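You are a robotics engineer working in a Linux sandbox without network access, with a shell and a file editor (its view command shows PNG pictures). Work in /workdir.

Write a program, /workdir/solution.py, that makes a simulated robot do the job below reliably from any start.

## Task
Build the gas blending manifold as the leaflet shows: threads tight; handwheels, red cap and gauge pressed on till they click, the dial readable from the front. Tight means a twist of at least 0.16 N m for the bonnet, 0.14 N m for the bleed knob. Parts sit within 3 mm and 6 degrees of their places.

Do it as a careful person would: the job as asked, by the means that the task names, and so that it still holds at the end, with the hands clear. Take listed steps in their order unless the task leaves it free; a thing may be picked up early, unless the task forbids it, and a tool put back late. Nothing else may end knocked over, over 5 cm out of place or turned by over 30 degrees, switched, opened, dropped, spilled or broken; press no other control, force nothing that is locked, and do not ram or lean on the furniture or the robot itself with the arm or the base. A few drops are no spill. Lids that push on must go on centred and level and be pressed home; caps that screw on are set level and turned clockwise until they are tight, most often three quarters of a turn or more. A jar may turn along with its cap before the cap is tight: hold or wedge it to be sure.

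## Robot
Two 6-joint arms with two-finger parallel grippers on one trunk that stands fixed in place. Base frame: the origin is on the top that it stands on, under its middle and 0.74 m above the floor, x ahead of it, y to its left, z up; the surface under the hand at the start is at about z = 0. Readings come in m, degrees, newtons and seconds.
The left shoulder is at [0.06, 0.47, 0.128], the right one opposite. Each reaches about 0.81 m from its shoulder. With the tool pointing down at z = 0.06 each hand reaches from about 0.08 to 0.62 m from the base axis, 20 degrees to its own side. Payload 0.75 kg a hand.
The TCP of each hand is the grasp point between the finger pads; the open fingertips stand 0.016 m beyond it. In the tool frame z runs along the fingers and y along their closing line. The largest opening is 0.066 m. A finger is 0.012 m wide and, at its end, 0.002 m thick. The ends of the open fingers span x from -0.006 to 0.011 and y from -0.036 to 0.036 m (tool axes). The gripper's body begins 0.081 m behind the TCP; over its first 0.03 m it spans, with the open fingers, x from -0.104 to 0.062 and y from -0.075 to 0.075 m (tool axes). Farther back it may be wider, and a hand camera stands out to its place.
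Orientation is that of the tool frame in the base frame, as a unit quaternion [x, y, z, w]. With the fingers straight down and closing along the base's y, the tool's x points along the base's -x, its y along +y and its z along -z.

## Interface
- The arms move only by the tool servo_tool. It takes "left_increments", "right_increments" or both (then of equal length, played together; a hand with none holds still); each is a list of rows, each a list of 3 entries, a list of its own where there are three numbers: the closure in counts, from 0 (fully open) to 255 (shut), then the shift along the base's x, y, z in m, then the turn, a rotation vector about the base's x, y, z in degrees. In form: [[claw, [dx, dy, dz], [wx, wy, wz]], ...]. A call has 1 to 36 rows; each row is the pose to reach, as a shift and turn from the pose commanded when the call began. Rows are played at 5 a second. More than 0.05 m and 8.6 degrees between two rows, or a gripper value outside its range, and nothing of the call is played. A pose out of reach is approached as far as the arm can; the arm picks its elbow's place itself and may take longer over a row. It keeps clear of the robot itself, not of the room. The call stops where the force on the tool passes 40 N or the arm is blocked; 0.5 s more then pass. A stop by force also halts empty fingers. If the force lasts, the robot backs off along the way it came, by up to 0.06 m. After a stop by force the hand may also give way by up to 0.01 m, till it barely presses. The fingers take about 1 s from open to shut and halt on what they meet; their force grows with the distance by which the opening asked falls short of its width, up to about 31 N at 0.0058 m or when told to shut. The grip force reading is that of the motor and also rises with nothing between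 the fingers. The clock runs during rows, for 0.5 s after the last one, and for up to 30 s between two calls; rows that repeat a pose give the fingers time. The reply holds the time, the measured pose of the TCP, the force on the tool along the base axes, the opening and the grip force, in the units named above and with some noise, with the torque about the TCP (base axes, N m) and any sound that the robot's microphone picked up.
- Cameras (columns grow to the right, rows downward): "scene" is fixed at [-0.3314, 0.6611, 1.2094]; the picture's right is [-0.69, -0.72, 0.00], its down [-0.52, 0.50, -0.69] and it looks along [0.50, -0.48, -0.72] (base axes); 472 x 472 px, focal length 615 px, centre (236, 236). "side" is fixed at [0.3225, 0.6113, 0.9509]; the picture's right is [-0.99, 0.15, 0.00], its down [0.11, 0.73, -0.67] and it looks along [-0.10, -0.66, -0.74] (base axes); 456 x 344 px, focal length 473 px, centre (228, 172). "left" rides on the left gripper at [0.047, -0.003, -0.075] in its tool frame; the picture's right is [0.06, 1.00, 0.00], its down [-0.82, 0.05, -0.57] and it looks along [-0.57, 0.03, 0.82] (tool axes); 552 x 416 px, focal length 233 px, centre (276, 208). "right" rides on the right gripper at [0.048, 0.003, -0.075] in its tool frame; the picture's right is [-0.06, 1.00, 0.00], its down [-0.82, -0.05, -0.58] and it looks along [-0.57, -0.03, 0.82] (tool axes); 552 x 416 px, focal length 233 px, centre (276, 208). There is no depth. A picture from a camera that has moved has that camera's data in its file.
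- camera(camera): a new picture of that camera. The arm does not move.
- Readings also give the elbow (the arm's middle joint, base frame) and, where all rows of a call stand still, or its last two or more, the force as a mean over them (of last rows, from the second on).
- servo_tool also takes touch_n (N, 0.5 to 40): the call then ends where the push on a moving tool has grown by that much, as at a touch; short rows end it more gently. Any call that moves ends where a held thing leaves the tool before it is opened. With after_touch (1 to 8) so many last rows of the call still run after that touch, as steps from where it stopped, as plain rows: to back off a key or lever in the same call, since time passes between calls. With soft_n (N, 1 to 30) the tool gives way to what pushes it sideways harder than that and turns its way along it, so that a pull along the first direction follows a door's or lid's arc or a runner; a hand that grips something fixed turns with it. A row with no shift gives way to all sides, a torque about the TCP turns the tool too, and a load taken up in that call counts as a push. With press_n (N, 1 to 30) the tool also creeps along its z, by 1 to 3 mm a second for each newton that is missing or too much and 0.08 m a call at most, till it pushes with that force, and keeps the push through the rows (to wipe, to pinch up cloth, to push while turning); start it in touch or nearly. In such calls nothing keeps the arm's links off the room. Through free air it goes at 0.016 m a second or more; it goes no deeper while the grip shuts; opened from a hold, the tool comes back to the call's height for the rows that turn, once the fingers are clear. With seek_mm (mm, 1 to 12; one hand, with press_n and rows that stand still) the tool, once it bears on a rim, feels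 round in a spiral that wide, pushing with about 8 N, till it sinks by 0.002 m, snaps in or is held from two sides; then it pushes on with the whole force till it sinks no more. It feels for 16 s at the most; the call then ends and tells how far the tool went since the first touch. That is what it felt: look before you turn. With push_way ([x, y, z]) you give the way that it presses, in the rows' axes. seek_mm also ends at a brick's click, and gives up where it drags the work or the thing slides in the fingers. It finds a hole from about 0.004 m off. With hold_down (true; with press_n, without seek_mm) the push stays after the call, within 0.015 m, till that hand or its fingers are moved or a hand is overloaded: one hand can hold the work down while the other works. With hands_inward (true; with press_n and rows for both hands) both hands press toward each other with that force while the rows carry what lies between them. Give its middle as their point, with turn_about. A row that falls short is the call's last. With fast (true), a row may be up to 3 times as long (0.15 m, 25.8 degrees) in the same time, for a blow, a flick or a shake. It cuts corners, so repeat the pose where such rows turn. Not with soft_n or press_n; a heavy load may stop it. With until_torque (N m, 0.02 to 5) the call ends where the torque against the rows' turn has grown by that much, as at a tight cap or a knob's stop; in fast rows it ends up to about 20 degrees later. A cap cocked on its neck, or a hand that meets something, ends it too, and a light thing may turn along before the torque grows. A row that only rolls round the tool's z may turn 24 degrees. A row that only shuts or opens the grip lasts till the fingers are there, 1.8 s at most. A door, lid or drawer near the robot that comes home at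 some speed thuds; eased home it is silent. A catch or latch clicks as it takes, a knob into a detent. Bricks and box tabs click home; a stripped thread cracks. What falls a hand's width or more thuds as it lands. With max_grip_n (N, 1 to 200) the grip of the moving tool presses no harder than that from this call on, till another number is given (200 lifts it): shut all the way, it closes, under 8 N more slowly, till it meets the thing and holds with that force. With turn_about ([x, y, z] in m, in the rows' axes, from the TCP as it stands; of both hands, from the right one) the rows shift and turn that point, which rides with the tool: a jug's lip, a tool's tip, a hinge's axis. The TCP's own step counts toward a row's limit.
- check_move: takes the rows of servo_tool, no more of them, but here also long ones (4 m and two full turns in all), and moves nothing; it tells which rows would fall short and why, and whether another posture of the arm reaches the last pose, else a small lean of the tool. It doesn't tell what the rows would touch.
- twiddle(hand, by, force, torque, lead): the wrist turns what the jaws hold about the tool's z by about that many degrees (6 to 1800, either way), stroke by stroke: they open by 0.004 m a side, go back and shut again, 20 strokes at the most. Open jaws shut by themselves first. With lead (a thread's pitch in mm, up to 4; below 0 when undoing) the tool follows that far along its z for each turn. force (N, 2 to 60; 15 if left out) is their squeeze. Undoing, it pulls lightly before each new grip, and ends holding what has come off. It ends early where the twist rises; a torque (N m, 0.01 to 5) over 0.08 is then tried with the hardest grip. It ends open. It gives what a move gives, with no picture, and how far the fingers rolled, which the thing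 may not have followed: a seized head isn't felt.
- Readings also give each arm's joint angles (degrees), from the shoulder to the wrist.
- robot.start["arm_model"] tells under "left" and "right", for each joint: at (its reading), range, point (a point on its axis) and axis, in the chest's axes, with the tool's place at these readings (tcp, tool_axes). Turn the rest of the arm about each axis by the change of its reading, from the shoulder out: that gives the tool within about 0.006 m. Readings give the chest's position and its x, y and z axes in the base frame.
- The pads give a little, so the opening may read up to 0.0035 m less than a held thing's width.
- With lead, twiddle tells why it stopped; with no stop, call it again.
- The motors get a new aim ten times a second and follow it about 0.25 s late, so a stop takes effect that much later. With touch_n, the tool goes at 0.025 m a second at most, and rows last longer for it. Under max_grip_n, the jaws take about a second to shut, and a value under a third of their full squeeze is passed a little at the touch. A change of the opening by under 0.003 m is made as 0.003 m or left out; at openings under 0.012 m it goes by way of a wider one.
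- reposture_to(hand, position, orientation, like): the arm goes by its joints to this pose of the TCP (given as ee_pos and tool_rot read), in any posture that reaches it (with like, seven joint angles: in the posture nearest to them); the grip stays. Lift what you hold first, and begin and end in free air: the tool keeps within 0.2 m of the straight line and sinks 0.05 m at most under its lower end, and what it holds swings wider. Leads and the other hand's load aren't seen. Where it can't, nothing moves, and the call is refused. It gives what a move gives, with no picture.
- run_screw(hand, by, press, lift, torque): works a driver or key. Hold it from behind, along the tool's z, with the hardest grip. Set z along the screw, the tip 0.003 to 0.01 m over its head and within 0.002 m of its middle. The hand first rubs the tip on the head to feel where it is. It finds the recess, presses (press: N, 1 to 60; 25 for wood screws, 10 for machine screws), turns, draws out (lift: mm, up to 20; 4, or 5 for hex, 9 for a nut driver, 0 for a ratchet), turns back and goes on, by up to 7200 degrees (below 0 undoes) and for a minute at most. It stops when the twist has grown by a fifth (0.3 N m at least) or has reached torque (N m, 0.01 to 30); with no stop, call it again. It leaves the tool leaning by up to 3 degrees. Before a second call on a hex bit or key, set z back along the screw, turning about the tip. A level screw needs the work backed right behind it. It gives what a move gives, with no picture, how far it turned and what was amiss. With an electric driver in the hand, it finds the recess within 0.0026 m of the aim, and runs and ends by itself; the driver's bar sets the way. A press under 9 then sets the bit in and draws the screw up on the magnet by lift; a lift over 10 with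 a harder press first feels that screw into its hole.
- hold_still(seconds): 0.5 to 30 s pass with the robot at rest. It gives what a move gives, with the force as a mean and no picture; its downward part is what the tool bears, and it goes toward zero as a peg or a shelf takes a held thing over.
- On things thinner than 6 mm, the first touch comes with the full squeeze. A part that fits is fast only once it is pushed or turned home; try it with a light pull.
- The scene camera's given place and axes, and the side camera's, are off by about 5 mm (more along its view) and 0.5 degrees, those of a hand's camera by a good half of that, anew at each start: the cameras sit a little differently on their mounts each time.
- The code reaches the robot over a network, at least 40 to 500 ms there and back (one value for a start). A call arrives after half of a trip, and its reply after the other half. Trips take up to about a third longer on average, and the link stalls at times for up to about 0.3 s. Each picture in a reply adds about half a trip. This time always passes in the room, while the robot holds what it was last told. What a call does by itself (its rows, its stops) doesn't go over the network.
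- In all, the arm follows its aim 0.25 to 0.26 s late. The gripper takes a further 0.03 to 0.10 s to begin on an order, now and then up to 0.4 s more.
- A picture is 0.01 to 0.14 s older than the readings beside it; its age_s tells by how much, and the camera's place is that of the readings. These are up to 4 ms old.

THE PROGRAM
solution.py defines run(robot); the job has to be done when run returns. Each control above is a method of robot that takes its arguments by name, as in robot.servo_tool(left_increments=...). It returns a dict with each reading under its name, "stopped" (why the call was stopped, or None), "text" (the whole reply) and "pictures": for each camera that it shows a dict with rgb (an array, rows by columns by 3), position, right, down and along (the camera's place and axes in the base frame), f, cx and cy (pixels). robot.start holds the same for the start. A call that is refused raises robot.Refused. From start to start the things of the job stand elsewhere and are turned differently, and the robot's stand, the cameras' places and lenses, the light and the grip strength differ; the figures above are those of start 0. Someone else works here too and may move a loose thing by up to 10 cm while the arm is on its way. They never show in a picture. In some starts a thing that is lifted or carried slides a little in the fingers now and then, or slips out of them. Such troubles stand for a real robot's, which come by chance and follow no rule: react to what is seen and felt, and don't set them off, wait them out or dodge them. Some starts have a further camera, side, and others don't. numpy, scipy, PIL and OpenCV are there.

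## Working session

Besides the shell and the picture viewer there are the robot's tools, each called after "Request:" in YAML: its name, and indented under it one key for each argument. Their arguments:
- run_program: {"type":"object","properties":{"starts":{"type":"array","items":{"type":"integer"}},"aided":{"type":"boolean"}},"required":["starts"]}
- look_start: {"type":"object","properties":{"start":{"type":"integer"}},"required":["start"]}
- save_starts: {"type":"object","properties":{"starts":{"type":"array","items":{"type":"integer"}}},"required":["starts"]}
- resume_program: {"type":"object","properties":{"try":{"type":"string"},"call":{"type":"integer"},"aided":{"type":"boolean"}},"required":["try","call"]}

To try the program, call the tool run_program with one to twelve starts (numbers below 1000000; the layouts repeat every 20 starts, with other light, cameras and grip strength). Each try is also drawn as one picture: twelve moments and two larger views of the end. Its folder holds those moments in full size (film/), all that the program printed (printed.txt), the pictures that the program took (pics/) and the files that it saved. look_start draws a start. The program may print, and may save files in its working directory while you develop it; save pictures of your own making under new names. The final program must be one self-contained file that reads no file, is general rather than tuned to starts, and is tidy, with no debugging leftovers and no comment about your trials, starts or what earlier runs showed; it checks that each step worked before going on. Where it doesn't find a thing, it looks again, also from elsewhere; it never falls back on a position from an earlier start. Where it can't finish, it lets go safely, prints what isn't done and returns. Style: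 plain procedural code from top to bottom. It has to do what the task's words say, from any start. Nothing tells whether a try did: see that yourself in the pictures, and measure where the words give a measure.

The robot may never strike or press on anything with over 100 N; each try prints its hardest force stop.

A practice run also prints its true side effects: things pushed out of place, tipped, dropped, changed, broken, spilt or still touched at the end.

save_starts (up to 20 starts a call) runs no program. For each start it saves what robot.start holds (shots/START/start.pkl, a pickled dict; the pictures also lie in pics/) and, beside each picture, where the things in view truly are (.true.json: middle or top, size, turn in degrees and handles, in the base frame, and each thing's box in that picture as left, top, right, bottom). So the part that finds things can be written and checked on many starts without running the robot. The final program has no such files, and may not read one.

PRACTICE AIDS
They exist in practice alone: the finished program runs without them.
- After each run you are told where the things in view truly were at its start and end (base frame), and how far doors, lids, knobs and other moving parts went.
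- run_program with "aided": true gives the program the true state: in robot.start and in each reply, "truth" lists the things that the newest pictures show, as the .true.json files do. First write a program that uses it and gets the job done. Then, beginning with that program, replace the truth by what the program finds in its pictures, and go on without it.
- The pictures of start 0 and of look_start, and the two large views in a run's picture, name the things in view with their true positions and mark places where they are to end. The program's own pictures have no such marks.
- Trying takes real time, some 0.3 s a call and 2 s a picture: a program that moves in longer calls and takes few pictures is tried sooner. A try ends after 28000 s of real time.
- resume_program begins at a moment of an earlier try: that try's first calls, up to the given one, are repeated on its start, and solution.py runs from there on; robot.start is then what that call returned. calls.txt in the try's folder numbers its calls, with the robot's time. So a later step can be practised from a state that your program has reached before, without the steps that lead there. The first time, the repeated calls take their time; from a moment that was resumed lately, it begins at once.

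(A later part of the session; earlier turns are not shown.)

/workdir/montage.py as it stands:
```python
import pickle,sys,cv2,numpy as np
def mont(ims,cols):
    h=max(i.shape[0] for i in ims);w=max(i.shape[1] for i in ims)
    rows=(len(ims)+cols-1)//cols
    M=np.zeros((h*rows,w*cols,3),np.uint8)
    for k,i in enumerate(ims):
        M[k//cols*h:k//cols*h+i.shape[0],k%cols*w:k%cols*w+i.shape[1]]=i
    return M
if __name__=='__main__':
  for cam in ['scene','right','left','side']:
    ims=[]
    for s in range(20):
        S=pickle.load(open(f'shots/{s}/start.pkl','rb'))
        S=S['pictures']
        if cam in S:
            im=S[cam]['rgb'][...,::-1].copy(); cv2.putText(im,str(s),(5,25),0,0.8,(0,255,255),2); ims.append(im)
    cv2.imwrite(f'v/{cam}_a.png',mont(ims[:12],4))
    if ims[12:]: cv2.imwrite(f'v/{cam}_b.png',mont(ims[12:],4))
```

View /workdir/v/scene_a.png

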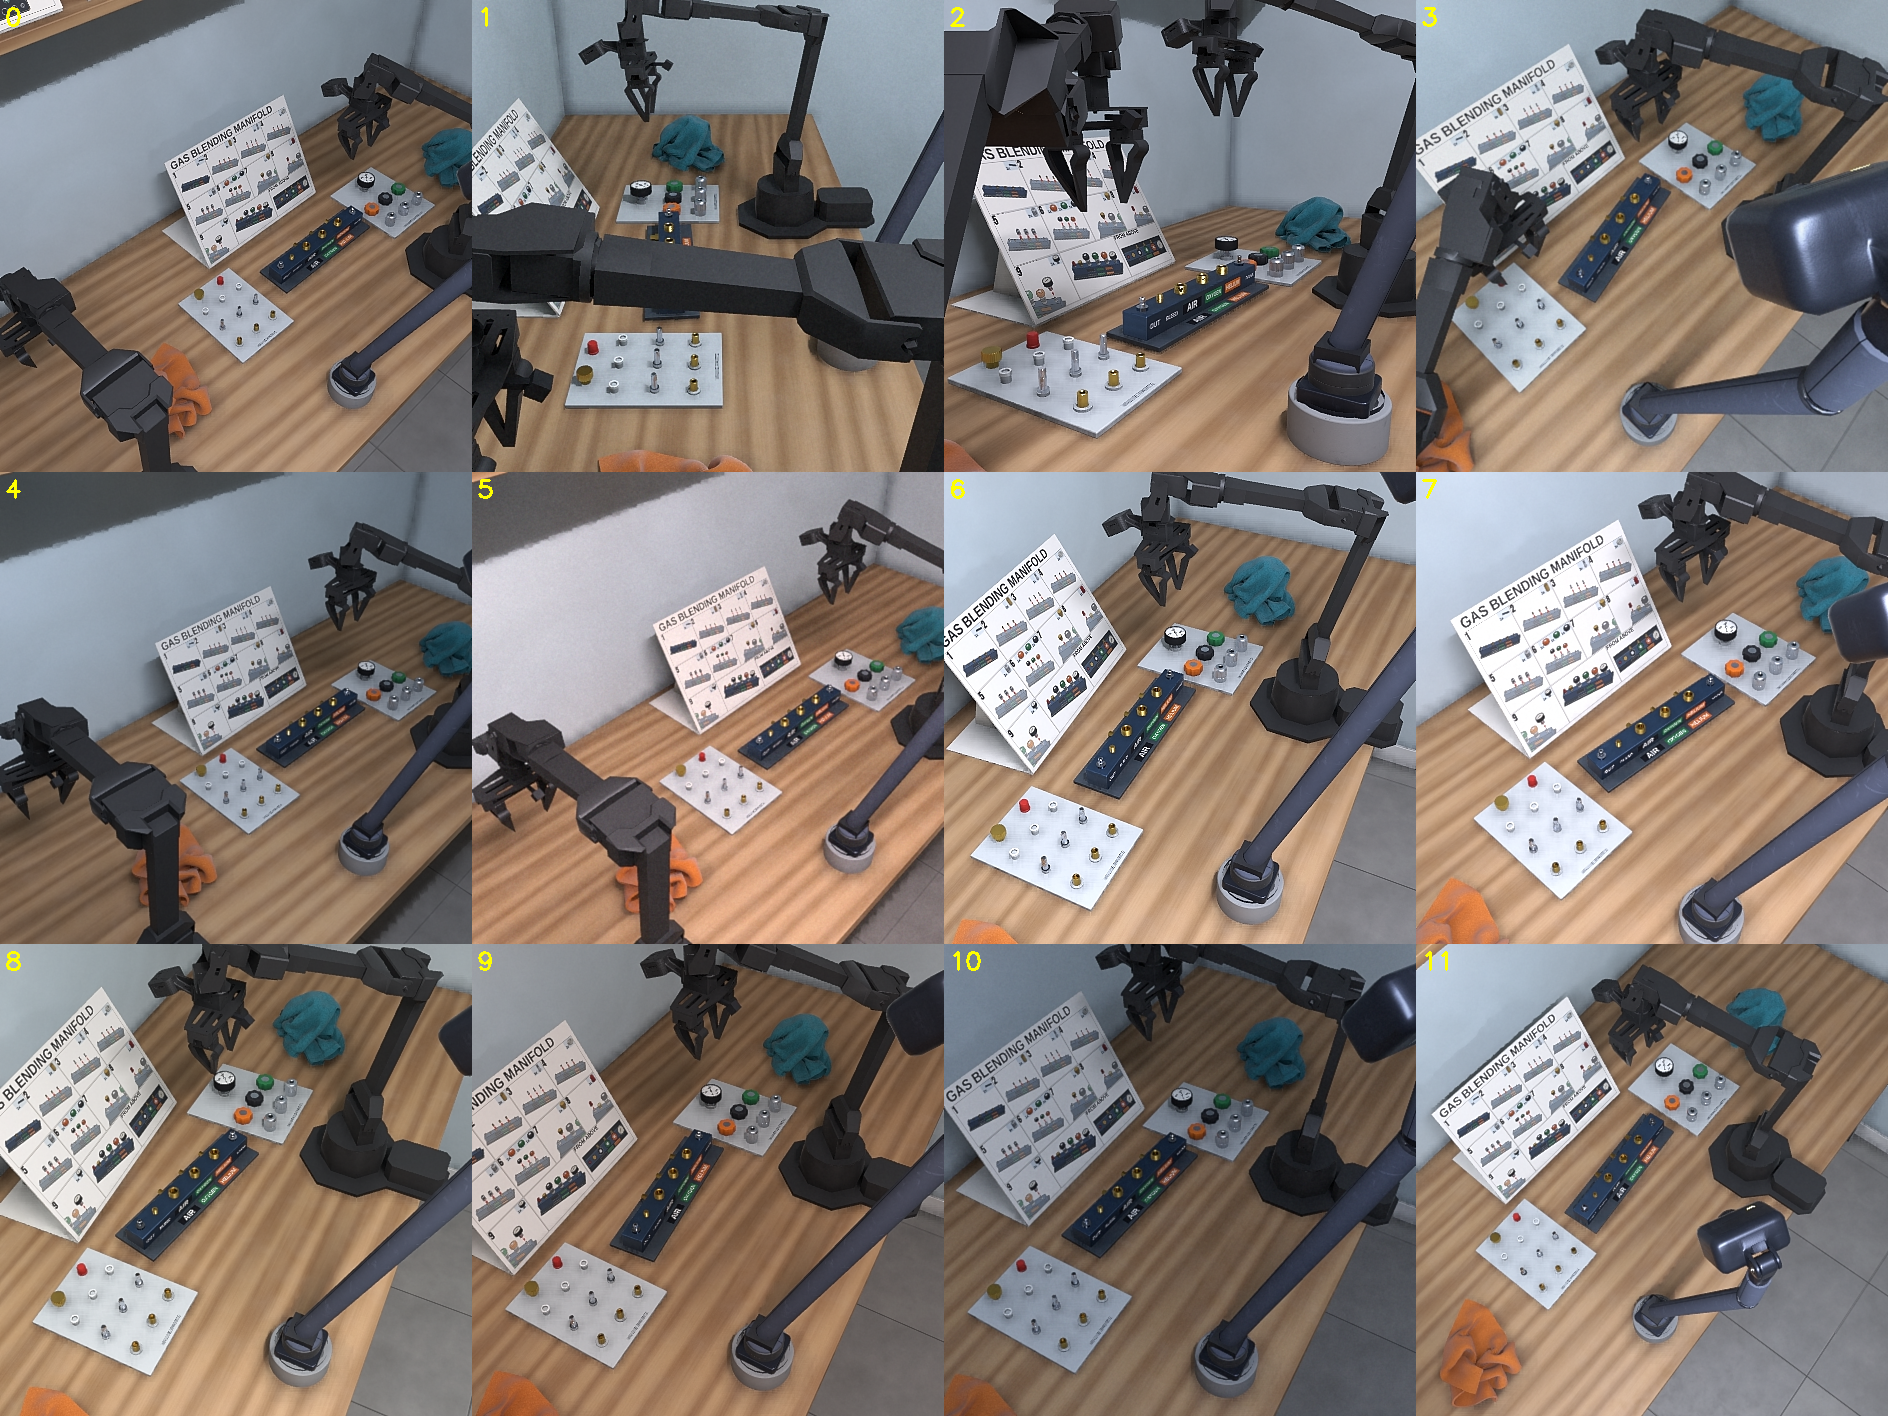

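View /workdir/v/right_a.png

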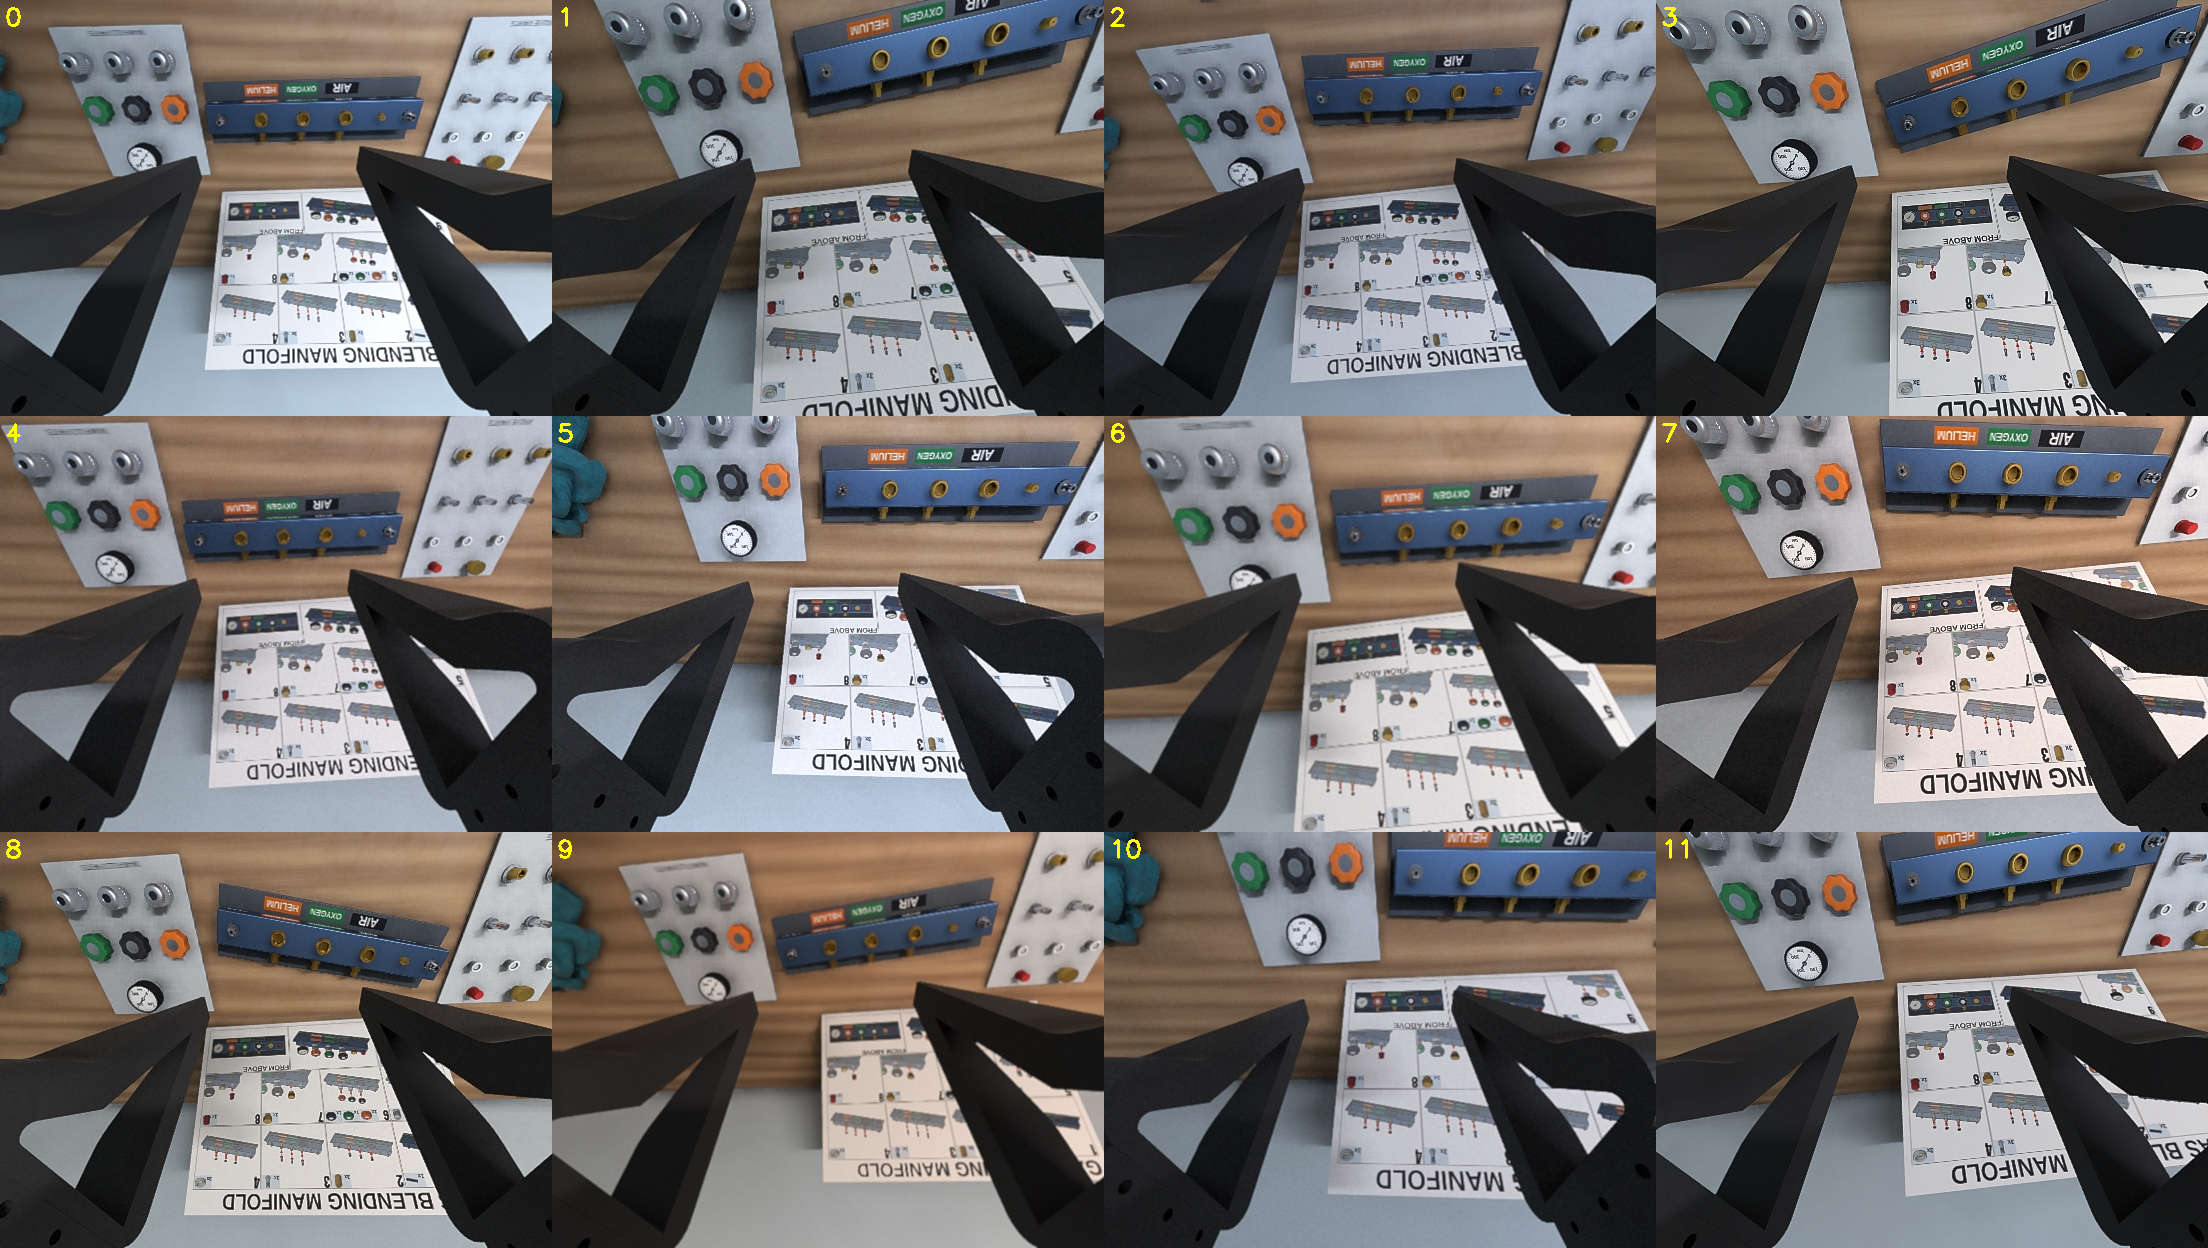

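```bash
cd /workdir; python3 -c "
import json,glob
for s in [0,1,2,11,14]:
    T={}
    for f in glob.glob(f'shots/{s}/pics/*.true.json'):
        for t in json.load(open(f))['things']: T[(t['name'],tuple(t['centre']))]=t
    print(s)
    for k,t in sorted(T.items()): print('  ',{a:b for a,b in t.items() if a!='box'})
" | cut -c1-200
cat > solution.py <<'E'
import numpy as np, cv2, pickle
from scipy.spatial.transform import Rotation as Rot
def run(robot):
    r=robot.start
    cmdp=np.array(r['right_ee_pos']); cmdR=Rot.from_quat(r['right_tool_rot'])
    down=Rot.from_quat([0,1,0,0])
    def go(p,R,claw=0):
        nonlocal cmdp,cmdR
        dp=np.array(p)-cmdp; w=(R*cmdR.inv()).as_rotvec(degrees=True)
        n=int(max(1,np.ceil(np.linalg.norm(dp)/0.03),np.ceil(np.linalg.norm(w)/7)))
        rows=[[claw,list(dp*(i+1)/n),list(w*(i+1)/n)] for i in range(n)]
        rows+=[rows[-1]]*2
        o=robot.servo_tool(right_increments=rows)
        cmdp=np.array(p);cmdR=R
        print(p,o['text'],list(o['pictures']))
        return o
    for p,pitch in [((0.38,-0.30,0.20),-25),((0.42,-0.30,0.17),-40),((0.42,-0.20,0.17),-40),((0.42,-0.12,0.17),-40),((0.40,-0.12,0.11),-40),((0.40,-0.2,0.11),-40),((0.40,-0.3,0.11),-40),((0.3,-0.25,0.2),0),((0.3,-0.25,0.12),0),((0.28,-0.53,0.12),0),((0.28,-0.2,0.15),0),((0.3,0.05,0.12),0)]:
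        o=go(p,Rot.from_euler('y',pitch,degrees=True)*down)
        c=robot.camera(camera='right')
        print(c['text'], c.get('truth'))
E
```

```text
0
   {'name': 'black handwheel', 'centre': [0.312, -0.535, 0.018], 'size': [0.04, 0.04, 0.02], 'yaw': -90.0, 'tilt': 0, 'foot_top_z': [0.008, 0.028]}
   {'name': 'bonnet', 'centre': [0.248, -0.597, 0.025], 'size': [0.026, 0.026, 0.034], 'yaw': -90.0, 'tilt': 0, 'foot_top_z': [0.008, 0.042]}
   {'name': 'bonnet', 'centre': [0.248, -0.535, 0.025], 'size': [0.026, 0.026, 0.034], 'yaw': -90.0, 'tilt': 0, 'foot_top_z': [0.008, 0.042]}
   {'name': 'bonnet', 'centre': [0.248, -0.473, 0.025], 'size': [0.026, 0.026, 0.034], 'yaw': -90.0, 'tilt': 0, 'foot_top_z': [0.008, 0.042]}
   {'name': 'green handwheel', 'centre': [0.312, -0.597, 0.018], 'size': [0.04, 0.04, 0.02], 'yaw': -90.0, 'tilt': 0, 'foot_top_z': [0.008, 0.028]}
   {'name': 'manifold block', 'centre': [0.324, -0.256, 0.033], 'size': [0.336, 0.096, 0.065], 'yaw': -90.0, 'tilt': 0, 'foot_top_z': [0.0, 0.065]}
   {'name': 'orange handwheel', 'centre': [0.312, -0.473, 0.018], 'size': [0.04, 0.04, 0.02], 'yaw': -90.0, 'tilt': 0, 'foot_top_z': [0.008, 0.028]}
   {'name': 'stem packing', 'centre': [0.366, -0.01, 0.02], 'size': [0.015, 0.015, 0.005], 'yaw': -90.0, 'tilt': 0, 'foot_top_z': [0.017, 0.022]}
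   {'name': 'stem packing', 'centre': [0.366, 0.045, 0.02], 'size': [0.015, 0.015, 0.005], 'yaw': -90.0, 'tilt': 0, 'foot_top_z': [0.017, 0.022]}
   {'name': 'stem packing', 'centre': [0.366, 0.1, 0.02], 'size': [0.015, 0.015, 0.005], 'yaw': -90.0, 'tilt': 0, 'foot_top_z': [0.017, 0.022]}
   {'name': 'valve seat', 'centre': [0.248, -0.01, 0.017], 'size': [0.012, 0.012, 0.019], 'yaw': -90.0, 'tilt': 0, 'foot_top_z': [0.008, 0.027]}
   {'name': 'valve seat', 'centre': [0.248, 0.045, 0.017], 'size': [0.012, 0.012, 0.019], 'yaw': -90.0, 'tilt': 0, 'foot_top_z': [0.008, 0.027]}
   {'name': 'valve seat', 'centre': [0.248, 0.1, 0.017], 'size': [0.012, 0.012, 0.019], 'yaw': -90.0, 'tilt': 0, 'foot_top_z': [0.008, 0.027]}
   {'name': 'valve stem', 'centre': [0.306, -0.01, 0.024], 'size': [0.014, 0.014, 0.033], 'yaw': -90.0, 'tilt': 0, 'foot_top_z': [0.008, 0.041]}
   {'name': 'valve stem', 'centre': [0.306, 0.045, 0.024], 'size': [0.014, 0.014, 0.033], 'yaw': -90.0, 'tilt': 0, 'foot_top_z': [0.008, 0.041]}
   {'name': 'valve stem', 'centre': [0.306, 0.1, 0.024], 'size': [0.014, 0.014, 0.033], 'yaw': -90.0, 'tilt': 0, 'foot_top_z': [0.008, 0.041]}
1
   {'name': 'black handwheel', 'centre': [0.312, -0.535, 0.018], 'size': [0.04, 0.04, 0.02], 'yaw': -90.0, 'tilt': 0, 'foot_top_z': [0.008, 0.028]}
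   {'name': 'bonnet', 'centre': [0.248, -0.597, 0.025], 'size': [0.026, 0.026, 0.034], 'yaw': -90.0, 'tilt': 0, 'foot_top_z': [0.008, 0.042]}
   {'name': 'bonnet', 'centre': [0.248, -0.535, 0.025], 'size': [0.026, 0.026, 0.034], 'yaw': -90.0, 'tilt': 0, 'foot_top_z': [0.008, 0.042]}
   {'name': 'bonnet', 'centre': [0.248, -0.473, 0.025], 'size': [0.026, 0.026, 0.034], 'yaw': -90.0, 'tilt': 0, 'foot_top_z': [0.008, 0.042]}
   {'name': 'green handwheel', 'centre': [0.312, -0.597, 0.018], 'size': [0.04, 0.04, 0.02], 'yaw': -90.0, 'tilt': 0, 'foot_top_z': [0.008, 0.028]}
   {'name': 'manifold block', 'centre': [0.302, -0.249, 0.033], 'size': [0.336, 0.096, 0.065], 'yaw': -86.0, 'tilt': 0, 'foot_top_z': [0.0, 0.065]}
   {'name': 'orange handwheel', 'centre': [0.312, -0.473, 0.018], 'size': [0.04, 0.04, 0.02], 'yaw': -90.0, 'tilt': 0, 'foot_top_z': [0.008, 0.028]}
   {'name': 'stem packing', 'centre': [0.366, -0.01, 0.02], 'size': [0.015, 0.015, 0.005], 'yaw': -90.0, 'tilt': 0, 'foot_top_z': [0.017, 0.022]}
   {'name': 'stem packing', 'centre': [0.366, 0.045, 0.02], 'size': [0.015, 0.015, 0.005], 'yaw': -90.0, 'tilt': 0, 'foot_top_z': [0.017, 0.022]}
   {'name': 'stem packing', 'centre': [0.366, 0.1, 0.02], 'size': [0.015, 0.015, 0.005], 'yaw': -90.0, 'tilt': 0, 'foot_top_z': [0.017, 0.022]}
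   {'name': 'valve seat', 'centre': [0.248, -0.01, 0.017], 'size': [0.012, 0.012, 0.019], 'yaw': -90.0, 'tilt': 0, 'foot_top_z': [0.008, 0.027]}
   {'name': 'valve seat', 'centre': [0.248, 0.045, 0.017], 'size': [0.012, 0.012, 0.019], 'yaw': -90.0, 'tilt': 0, 'foot_top_z': [0.008, 0.027]}
   {'name': 'valve seat', 'centre': [0.248, 0.1, 0.017], 'size': [0.012, 0.012, 0.019], 'yaw': -90.0, 'tilt': 0, 'foot_top_z': [0.008, 0.027]}
   {'name': 'valve stem', 'centre': [0.306, -0.01, 0.024], 'size': [0.014, 0.014, 0.033], 'yaw': -90.0, 'tilt': 0, 'foot_top_z': [0.008, 0.041]}
   {'name': 'valve stem', 'centre': [0.306, 0.045, 0.024], 'size': [0.014, 0.014, 0.033], 'yaw': -90.0, 'tilt': 0, 'foot_top_z': [0.008, 0.041]}
   {'name': 'valve stem', 'centre': [0.306, 0.1, 0.024], 'size': [0.014, 0.014, 0.033], 'yaw': -90.0, 'tilt': 0, 'foot_top_z': [0.008, 0.041]}
2
   {'name': 'black handwheel', 'centre': [0.312, -0.535, 0.018], 'size': [0.04, 0.04, 0.02], 'yaw': -90.0, 'tilt': 0, 'foot_top_z': [0.008, 0.028]}
   {'name': 'bonnet', 'centre': [0.248, -0.597, 0.025], 'size': [0.026, 0.026, 0.034], 'yaw': -90.0, 'tilt': 0, 'foot_top_z': [0.008, 0.042]}
   {'name': 'bonnet', 'centre': [0.248, -0.535, 0.025], 'size': [0.026, 0.026, 0.034], 'yaw': -90.0, 'tilt': 0, 'foot_top_z': [0.008, 0.042]}
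   {'name': 'bonnet', 'centre': [0.248, -0.473, 0.025], 'size': [0.026, 0.026, 0.034], 'yaw': -90.0, 'tilt': 0, 'foot_top_z': [0.008, 0.042]}
   {'name': 'green handwheel', 'centre': [0.312, -0.597, 0.018], 'size': [0.04, 0.04, 0.02], 'yaw': -90.0, 'tilt': 0, 'foot_top_z': [0.008, 0.028]}
   {'name': 'manifold block', 'centre': [0.294, -0.24, 0.033], 'size': [0.336, 0.096, 0.065], 'yaw': -94.0, 'tilt': 0, 'foot_top_z': [0.0, 0.065]}
   {'name': 'orange handwheel', 'centre': [0.312, -0.473, 0.018], 'size': [0.04, 0.04, 0.02], 'yaw': -90.0, 'tilt': 0, 'foot_top_z': [0.008, 0.028]}
   {'name': 'stem packing', 'centre': [0.366, -0.01, 0.02], 'size': [0.015, 0.015, 0.005], 'yaw': -90.0, 'tilt': 0, 'foot_top_z': [0.017, 0.022]}
   {'name': 'stem packing', 'centre': [0.366, 0.045, 0.02], 'size': [0.015, 0.015, 0.005], 'yaw': -90.0, 'tilt': 0, 'foot_top_z': [0.017, 0.022]}
   {'name': 'stem packing', 'centre': [0.366, 0.1, 0.02], 'size': [0.015, 0.015, 0.005], 'yaw': -90.0, 'tilt': 0, 'foot_top_z': [0.017, 0.022]}
   {'name': 'valve seat', 'centre': [0.248, -0.01, 0.017], 'size': [0.012, 0.012, 0.019], 'yaw': -90.0, 'tilt': 0, 'foot_top_z': [0.008, 0.027]}
   {'name': 'valve seat', 'centre': [0.248, 0.045, 0.017], 'size': [0.012, 0.012, 0.019], 'yaw': -90.0, 'tilt': 0, 'foot_top_z': [0.008, 0.027]}
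   {'name': 'valve seat', 'centre': [0.248, 0.1, 0.017], 'size': [0.012, 0.012, 0.019], 'yaw': -90.0, 'tilt': 0, 'foot_top_z': [0.008, 0.027]}
   {'name': 'valve stem', 'centre': [0.306, -0.01, 0.024], 'size': [0.014, 0.014, 0.033], 'yaw': -90.0, 'tilt': 0, 'foot_top_z': [0.008, 0.041]}
   {'name': 'valve stem', 'centre': [0.306, 0.045, 0.024], 'size': [0.014, 0.014, 0.033], 'yaw': -90.0, 'tilt': 0, 'foot_top_z': [0.008, 0.041]}
   {'name': 'valve stem', 'centre': [0.306, 0.1, 0.024], 'size': [0.014, 0.014, 0.033], 'yaw': -90.0, 'tilt': 0, 'foot_top_z': [0.008, 0.041]}
11
   {'name': 'black handwheel', 'centre': [0.312, -0.535, 0.018], 'size': [0.04, 0.04, 0.02], 'yaw': -90.0, 'tilt': 0, 'foot_top_z': [0.008, 0.028]}
   {'name': 'bleed knob', 'centre': [0.412, 0.08, 0.019], 'size': [0.024, 0.024, 0.022], 'yaw': -90.0, 'tilt': 0, 'foot_top_z': [0.008, 0.03]}
   {'name': 'bonnet', 'centre': [0.248, -0.597, 0.025], 'size': [0.026, 0.026, 0.034], 'yaw': -90.0, 'tilt': 0, 'foot_top_z': [0.008, 0.042]}
   {'name': 'bonnet', 'centre': [0.248, -0.535, 0.025], 'size': [0.026, 0.026, 0.034], 'yaw': -90.0, 'tilt': 0, 'foot_top_z': [0.008, 0.042]}
   {'name': 'bonnet', 'centre': [0.248, -0.473, 0.025], 'size': [0.026, 0.026, 0.034], 'yaw': -90.0, 'tilt': 0, 'foot_top_z': [0.008, 0.042]}
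   {'name': 'green handwheel', 'centre': [0.312, -0.597, 0.018], 'size': [0.04, 0.04, 0.02], 'yaw': -90.0, 'tilt': 0, 'foot_top_z': [0.008, 0.028]}
   {'name': 'manifold block', 'centre': [0.296, -0.241, 0.033], 'size': [0.336, 0.096, 0.065], 'yaw': -86.0, 'tilt': 0, 'foot_top_z': [0.0, 0.065]}
   {'name': 'orange handwheel', 'centre': [0.312, -0.473, 0.018], 'size': [0.04, 0.04, 0.02], 'yaw': -90.0, 'tilt': 0, 'foot_top_z': [0.008, 0.028]}
   {'name': 'stem packing', 'centre': [0.366, -0.01, 0.02], 'size': [0.015, 0.015, 0.005], 'yaw': -90.0, 'tilt': 0, 'foot_top_z': [0.017, 0.022]}
   {'name': 'stem packing', 'centre': [0.366, 0.045, 0.02], 'size': [0.015, 0.015, 0.005], 'yaw': -90.0, 'tilt': 0, 'foot_top_z': [0.017, 0.022]}
   {'name': 'valve seat', 'centre': [0.248, -0.01, 0.017], 'size': [0.012, 0.012, 0.019], 'yaw': -90.0, 'tilt': 0, 'foot_top_z': [0.008, 0.027]}
   {'name': 'valve seat', 'centre': [0.248, 0.045, 0.017], 'size': [0.012, 0.012, 0.019], 'yaw': -90.0, 'tilt': 0, 'foot_top_z': [0.008, 0.027]}
   {'name': 'valve seat', 'centre': [0.248, 0.1, 0.017], 'size': [0.012, 0.012, 0.019], 'yaw': -90.0, 'tilt': 0, 'foot_top_z': [0.008, 0.027]}
   {'name': 'valve stem', 'centre': [0.306, -0.01, 0.024], 'size': [0.014, 0.014, 0.033], 'yaw': -90.0, 'tilt': 0, 'foot_top_z': [0.008, 0.041]}
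   {'name': 'valve stem', 'centre': [0.306, 0.045, 0.024], 'size': [0.014, 0.014, 0.033], 'yaw': -90.0, 'tilt': 0, 'foot_top_z': [0.008, 0.041]}
   {'name': 'valve stem', 'centre': [0.306, 0.1, 0.024], 'size': [0.014, 0.014, 0.033], 'yaw': -90.0, 'tilt': 0, 'foot_top_z': [0.008, 0.041]}
14
   {'name': 'black handwheel', 'centre': [0.312, -0.535, 0.018], 'size': [0.04, 0.04, 0.02], 'yaw': -90.0, 'tilt': 0, 'foot_top_z': [0.008, 0.028]}
   {'name': 'bleed knob', 'centre': [0.412, 0.08, 0.019], 'size': [0.024, 0.024, 0.022], 'yaw': -90.0, 'tilt': 0, 'foot_top_z': [0.008, 0.03]}
   {'name': 'bonnet', 'centre': [0.248, -0.597, 0.025], 'size': [0.026, 0.026, 0.034], 'yaw': -90.0, 'tilt': 0, 'foot_top_z': [0.008, 0.042]}
   {'name': 'bonnet', 'centre': [0.248, -0.535, 0.025], 'size': [0.026, 0.026, 0.034], 'yaw': -90.0, 'tilt': 0, 'foot_top_z': [0.008, 0.042]}
   {'name': 'bonnet', 'centre': [0.248, -0.473, 0.025], 'size': [0.026, 0.026, 0.034], 'yaw': -90.0, 'tilt': 0, 'foot_top_z': [0.008, 0.042]}
   {'name': 'green handwheel', 'centre': [0.312, -0.597, 0.018], 'size': [0.04, 0.04, 0.02], 'yaw': -90.0, 'tilt': 0, 'foot_top_z': [0.008, 0.028]}
   {'name': 'manifold block', 'centre': [0.327, -0.241, 0.033], 'size': [0.336, 0.096, 0.065], 'yaw': -85.0, 'tilt': 0, 'foot_top_z': [0.0, 0.065]}
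   {'name': 'orange handwheel', 'centre': [0.312, -0.473, 0.018], 'size': [0.04, 0.04, 0.02], 'yaw': -90.0, 'tilt': 0, 'foot_top_z': [0.008, 0.028]}
   {'name': 'stem packing', 'centre': [0.366, -0.01, 0.02], 'size': [0.015, 0.015, 0.005], 'yaw': -90.0, 'tilt': 0, 'foot_top_z': [0.017, 0.022]}
   {'name': 'stem packing', 'centre': [0.366, 0.045, 0.02], 'size': [0.015, 0.015, 0.005], 'yaw': -90.0, 'tilt': 0, 'foot_top_z': [0.017, 0.022]}
   {'name': 'valve seat', 'centre': [0.248, -0.01, 0.017], 'size': [0.012, 0.012, 0.019], 'yaw': -90.0, 'tilt': 0, 'foot_top_z': [0.008, 0.027]}
   {'name': 'valve seat', 'centre': [0.248, 0.045, 0.017], 'size': [0.012, 0.012, 0.019], 'yaw': -90.0, 'tilt': 0, 'foot_top_z': [0.008, 0.027]}
   {'name': 'valve seat', 'centre': [0.248, 0.1, 0.017], 'size': [0.012, 0.012, 0.019], 'yaw': -90.0, 'tilt': 0, 'foot_top_z': [0.008, 0.027]}
   {'name': 'valve stem', 'centre': [0.306, -0.01, 0.024], 'size': [0.014, 0.014, 0.033], 'yaw': -90.0, 'tilt': 0, 'foot_top_z': [0.008, 0.041]}
   {'name': 'valve stem', 'centre': [0.306, 0.045, 0.024], 'size': [0.014, 0.014, 0.033], 'yaw': -90.0, 'tilt': 0, 'foot_top_z': [0.008, 0.041]}
   {'name': 'valve stem', 'centre': [0.306, 0.1, 0.024], 'size': [0.014, 0.014, 0.033], 'yaw': -90.0, 'tilt': 0, 'foot_top_z': [0.008, 0.041]}
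```

Request:
run_program:
  starts: [0]
  aided: true

```text
start 0: the program ran to its end; ended at 33 s after 24 calls; force stops 0; side effects: none; picture: runs/002_start0/film.png
truly, at the start (base frame, m): manifold block middle [0.324, -0.256, 0.033], turned -90.0 degrees; valve seat middle [0.248, 0.1, 0.017], turned -90.0 degrees; valve stem middle [0.306, 0.1, 0.024], turned -90.0 degrees; stem packing middle [0.366, 0.1, 0.02], turned -90.0 degrees; valve seat middle [0.248, 0.045, 0.017], turned -90.0 degrees; valve stem middle [0.306, 0.045, 0.024], turned -90.0 degrees; stem packing middle [0.366, 0.045, 0.02], turned -90.0 degrees; valve seat middle [0.248, -0.01, 0.017], turned -90.0 degrees; valve stem middle [0.306, -0.01, 0.024], turned -90.0 degrees; stem packing middle [0.366, -0.01, 0.02], turned -90.0 degrees; bonnet middle [0.248, -0.473, 0.025], turned -90.0 degrees; black handwheel middle [0.312, -0.535, 0.018], turned -90.0 degrees; bonnet middle [0.248, -0.535, 0.025], turned -90.0 degrees; green handwheel middle [0.312, -0.597, 0.018], turned -90.0 degrees; bonnet middle [0.248, -0.597, 0.025], turned -90.0 degrees; orange handwheel middle [0.312, -0.473, 0.018], turned -90.0 degrees
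truly, at the end (base frame, m): manifold block middle [0.324, -0.256, 0.033], turned -90.0 degrees; valve seat middle [0.248, 0.1, 0.017], turned -90.0 degrees; valve stem middle [0.306, 0.1, 0.024], turned -90.0 degrees; stem packing middle [0.366, 0.1, 0.02], turned -90.0 degrees; valve seat middle [0.248, 0.045, 0.017], turned -90.0 degrees; valve stem middle [0.306, 0.045, 0.024], turned -90.0 degrees; stem packing middle [0.366, 0.045, 0.02], turned -90.0 degrees; valve seat middle [0.248, -0.01, 0.017], turned -90.0 degrees; valve stem middle [0.306, -0.01, 0.024], turned -90.0 degrees; stem packing middle [0.366, -0.01, 0.02], turned -90.0 degrees; bonnet middle [0.248, -0.473, 0.025], turned -90.0 degrees; black handwheel middle [0.312, -0.535, 0.018], turned -90.0 degrees; bonnet middle [0.248, -0.535, 0.025], turned -90.0 degrees; green handwheel middle [0.312, -0.597, 0.018], turned -90.0 degrees; bonnet middle [0.248, -0.597, 0.025], turned -90.0 degrees; orange handwheel middle [0.312, -0.473, 0.018], turned -90.0 degrees
_elbow: [0.1759, -0.2171, 0.256]
right joints allow a turn about the tool's z of: [110.0, -240.0]
chest position: [-0.0, 0.0001, 0.1282]
chest axes: [[1.0, 0.0, 0.0], [0.0, 1.0, 0.0], [0.0, 0.0, 1.0]] []
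taken [{'name': 'manifold block', 'centre': [0.324, -0.256, 0.033], 'size': [0.336, 0.096, 0.065], 'yaw': -90.0, 'tilt': 0, 'foot_top_z': [0.0, 0.065]}, {'name': 'valve seat', 'centre': [0.248, 0.1, 0.017], 'size': [0.012, 0.012, 0.019], 'yaw': -90.0, 'tilt': 0, 'foot_top_z': [0.008, 0.027]}, {'name': 'valve stem', 'centre': [0.306, 0.1, 0.024], 'size': [0.014, 0.014, 0.033], 'yaw': -90.0, 'tilt': 0, 'foot_top_z': [0.008, 0.041]}, {'name': 'stem packing', 'centre': [0.366, 0.1, 0.02], 'size': [0.015, 0.015, 0.005], 'yaw': -90.0, 'tilt': 0, 'foot_top_z': [0.017, 0.022]}, {'name': 'valve seat', 'centre': [0.248, 0.045, 0.017], 'size': [0.012, 0.012, 0.019], 'yaw': -90.0, 'tilt': 0, 'foot_top_z': [0.008, 0.027]}, {'name': 'valve stem', 'centre': [0.306, 0.045, 0.024], 'size': [0.014, 0.014, 0.033], 'yaw': -90.0, 'tilt': 0, 'foot_top_z': [0.008, 0.041]}, {'name': 'stem packing', 'centre': [0.366, 0.045, 0.02], 'size': [0.015, 0.015, 0.005], 'yaw': -90.0, 'tilt': 0, 'foot_top_z': [0.017, 0.022]}, {'name': 'valve seat', 'centre': [0.248, -0.01, 0.017], 'size': [0.012, 0.012, 0.019], 'yaw': -90.0, 'tilt': 0, 'foot_top_z': [0.008, 0.027]}, {'name': 'valve stem', 'centre': [0.306, -0.01, 0.024], 'size': [0.014, 0.014, 0.033], 'yaw': -90.0, 'tilt': 0, 'foot_top_z': [0.008, 0.041]}, {'name': 'stem packing', 'centre': [0.366, -0.01, 0.02], 'size': [0.015, 0.015, 0.005], 'yaw': -90.0, 'tilt': 0, 'foot_top_z': [0.017, 0.022]}, {'name': 'bonnet', 'centre': [0.248, -0.473, 0.025], 'size': [0.026, 0.026, 0.034], 'yaw': -90.0, 'tilt': 0, 'foot_top_z': [0.008, 0.042]}, {'name': 'black handwheel', 'centre': [0.312, -0.535, 0.018], 'size': [0.04, 0.04, 0.02], 'yaw': -90.0, 'tilt': 0, 'foot_top_z': [0.008, 0.028]}, {'name': 'bonnet', 'centre': [0.248, -0.535, 0.025], 'size': [0.026, 0.026, 0.034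], 'yaw': -90.0, 'tilt': 0, 'foot_top_z': [0.008, 0.042]}, {'name': 'green handwheel', 'centre': [0.312, -0.597, 0.018], 'size': [0.04, 0.04, 0.02], 'yaw': -90.0, 'tilt': 0, 'foot_top_z': [0.008, 0.028]}, {'name': 'bonnet', 'centre': [0.248, -0.597, 0.025], 'size': [0.026, 0.026, 0.034], 'yaw': -90.0, 'tilt': 0, 'foot_top_z': [0.008, 0.042]}, {'name': 'orange handwheel', 'centre': [0.312, -0.473, 0.018], 'size': [0.04, 0.04, 0.02], 'yaw': -90.0, 'tilt': 0, 'foot_top_z': [0.008, 0.028]}]
```

```bash
cd /workdir; ls runs/002_start0 runs/002_start0/*/ | head -80; head -40 runs/002_start0/printed.txt | cut -c1-400; cat runs/002_start0/calls.txt | head; grep -E "^\(|right_ee|right_tool|right_cont|right_joint" runs/002_start0/printed.txt | cut -c1-150
```

```text
runs/002_start0:
calls.txt
film
film.png
pics
printed.txt
solution.py

runs/002_start0/film/:
00_0s.png
01_7s.png
02_7s.png
03_14s.png
04_14s.png
05_19s.png
06_19s.png
07_25s.png
08_25s.png
09_33s.png
10_33s.png
11_33s.png

runs/002_start0/pics/:
000_left.json
000_left.png
000_right.json
000_right.png
000_scene.json
000_scene.png
000_side.json
000_side.png
002_right.json
002_right.png
004_right.json
004_right.png
007_right.json
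007_right.png
009_right.json
009_right.png
011_right.json
011_right.png
014_right.json
014_right.png
016_right.json
016_right.png
019_right.json
019_right.png
021_right.json
021_right.png
024_right.json
024_right.png
026_right.json
026_right.png
029_right.json
029_right.png
(0.38, -0.3, 0.2) t: 2.3
left_ee_pos: [0.3953, 0.471, 0.2037]
left_tool_rot: [0.0, 1.0, 0.001, -0.007]
left_contact_force: [-3.0, 0.7, -1.2]
left_mean force: [-3.09, 0.18, -1.39]
left_moment: [0.02, -0.16, 0.01]
left_grip_width: 0.066
left_gripper_force: 0.1
left_joint angles: [-0.1, -3.8, 0.0, 99.1, -0.1, 85.5, -0.2]
left_elbow: [0.1, 0.47, 0.4309]
right_ee_pos: [0.3774, -0.3013, 0.2018]
right_tool_rot: [-0.001, 0.976, 0.003, 0.216]
right_contact_force: [1.3, -0.2, 3.3]
right_mean force: [0.51, 0.42, 2.8]
right_moment: [-0.04, 0.2, -0.08]
right_grip_width: 0.066
right_gripper_force: 0.1
right_joint angles: [35.7, -12.8, 0.0, 112.6, -16.2, 60.3, 41.2]
right_elbow: [0.0531, -0.475, 0.4341]
right joints allow a turn about the tool's z of: [130.0, -210.0]
chest position: [-0.0, 0.0001, 0.1282]
chest axes: [[1.0, 0.0, 0.0], [0.0, 1.0, 0.0], [0.0, 0.0, 1.0]] []
taken [{'name': 'manifold block', 'centre': [0.324, -0.256, 0.033], 'size': [0.336, 0.096, 0.065], 'yaw': -90.0, 'tilt': 0, 'foot_top_z': [0.0, 0.065]}, {'name': 'valve seat', 'centre': [0.248, 0.1, 0.017], 'size': [0.012, 0.012, 0.019], 'yaw': -90.0, 'tilt': 0, 'foot_top_z': [0.008, 0.027]}, {'name': 'valve stem', 'centre': [0.306, 0.1, 0.024], 'size': [0.014, 0.014, 0.033], 'yaw': -90.0, 'tilt':
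(0.42, -0.3, 0.17) t: 4.6
left_ee_pos: [0.3954, 0.471, 0.2038]
left_tool_rot: [0.0, 1.0, 0.001, -0.007]
left_contact_force: [-3.0, 0.2, -1.1]
left_mean force: [-2.5, 0.07, -1.49]
left_moment: [-0.02, -0.15, -0.05]
left_grip_width: 0.066
left_gripper_force: 0.1
left_joint angles: [-0.1, -3.8, 0.0, 99.1, -0.1, 85.6, -0.2]
left_elbow: [0.1, 0.47, 0.4309]
right_ee_pos: [0.4181, -0.302, 0.1711]
right_tool_rot: [-0.002, 0.94, 0.002, 0.342]
right_contact_force: [0.5, 0.3, 2.0]
right_mean force: [0.2, 0.16, 2.75]
right_moment: [-0.05, 0.15, -0.13]
right_grip_width: 0.066
right_gripper_force: 0.1
1 2.3 s servo_tool
2 2.6 s camera
3 4.6 s servo_tool
4 4.9 s camera
5 7.1 s servo_tool
6 7.3 s camera
7 9.3 s servo_tool
8 9.6 s camera
9 11.6 s servo_tool
10 11.9 s camera
(0.38, -0.3, 0.2) t: 2.3
right_ee_pos: [0.3774, -0.3013, 0.2018]
right_tool_rot: [-0.001, 0.976, 0.003, 0.216]
right_contact_force: [1.3, -0.2, 3.3]
right_joint angles: [35.7, -12.8, 0.0, 112.6, -16.2, 60.3, 41.2]
(0.42, -0.3, 0.17) t: 4.6
right_ee_pos: [0.4181, -0.302, 0.1711]
right_tool_rot: [-0.002, 0.94, 0.002, 0.342]
right_contact_force: [0.5, 0.3, 2.0]
right_joint angles: [36.0, -10.3, 0.0, 121.8, -35.8, 40.0, 57.8]
(0.42, -0.2, 0.17) t: 7.1
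right_ee_pos: [0.4155, -0.2043, 0.166]
right_tool_rot: [-0.003, 0.941, -0.002, 0.34]
right_contact_force: [-3.3, -5.5, -2.7]
right_joint angles: [49.4, 1.9, 0.0, 108.8, -40.1, 48.7, 70.6]
(0.42, -0.12, 0.17) t: 9.3
right_ee_pos: [0.418, -0.1234, 0.1659]
right_tool_rot: [-0.004, 0.94, -0.003, 0.341]
right_contact_force: [-4.8, -6.7, -2.4]
right_joint angles: [56.5, 13.7, 0.0, 92.9, -40.2, 56.2, 73.9]
(0.4, -0.12, 0.11) t: 11.6
right_ee_pos: [0.3984, -0.1219, 0.1114]
right_tool_rot: [0.0, 0.939, 0.001, 0.344]
right_contact_force: [1.4, 1.2, 2.9]
right_joint angles: [58.9, 15.8, 0.0, 101.2, -46.2, 49.9, 85.6]
(0.4, -0.2, 0.11) t: 13.8
right_ee_pos: [0.3982, -0.2003, 0.1032]
right_tool_rot: [-0.001, 0.941, -0.006, 0.337]
right_contact_force: [4.6, 7.2, -2.1]
right_joint angles: [52.1, 6.2, 0.0, 116.5, -48.8, 42.4, 84.9]
(0.4, -0.3, 0.11) t: 16.3
right_ee_pos: [0.3984, -0.3009, 0.1059]
right_tool_rot: [-0.003, 0.941, -0.003, 0.34]
right_contact_force: [4.4, 5.1, -0.9]
right_joint angles: [38.8, -6.4, 0.0, 131.7, -49.6, 31.9, 76.3]
(0.3, -0.25, 0.2) t: 19.1
right_ee_pos: [0.2975, -0.2529, 0.1986]
right_tool_rot: [0.0, 1.0, -0.002, 0.0]
right_contact_force: [-5.1, -3.9, -2.5]
right_joint angles: [42.5, -6.7, 0.0, 103.3, -0.1, 83.6, 42.4]
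(0.3, -0.25, 0.12) t: 21.4
right_ee_pos: [0.2986, -0.2516, 0.1235]
right_tool_rot: [-0.001, 1.0, 0.001, 0.002]
right_contact_force: [0.3, -0.3, 3.1]
right_joint angles: [42.5, -3.3, 0.0, 114.3, -0.1, 68.7, 42.4]
(0.28, -0.53, 0.12) t: 25.1
right_ee_pos: [0.2749, -0.5289, 0.1196]
right_tool_rot: [-0.001, 1.0, 0.004, -0.002]
right_contact_force: [-3.5, 1.9, -2.8]
right_joint angles: [-15.7, -21.6, 0.0, 133.0, 0.4, 69.0, -16.1]
(0.28, -0.2, 0.15) t: 29.1
right_ee_pos: [0.2777, -0.2032, 0.1485]
right_tool_rot: [-0.001, 1.0, -0.001, 0.0]
right_contact_force: [-4.6, -4.7, -2.0]
right_joint angles: [50.8, -0.8, 0.0, 106.3, 0.0, 74.6, 50.6]
(0.3, 0.05, 0.12) t: 32.6
right_ee_pos: [0.2983, 0.048, 0.1159]
right_tool_rot: [-0.002, 1.0, -0.004, 0.0]
right_contact_force: [-5.9, -14.4, -3.1]
right_joint angles: [65.4, 54.0, 0.0, 24.5, -0.1, 102.0, 65.0]
```

```bash
cd /workdir; python3 -c "
import cv2,glob
from montage import mont
fs=sorted(glob.glob('runs/002_start0/pics/*_right.png'))[1:]
ims=[cv2.imread(f)[::-1,::-1] for f in fs]
cv2.imwrite('v/a.png',mont(ims,4))
cv2.imwrite('v/b.png',mont([cv2.resize(i,None,fx=2,fy=2,interpolation=cv2.INTER_CUBIC) for i in ims[1:5]],2))
"
```

```text
(no output)
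```

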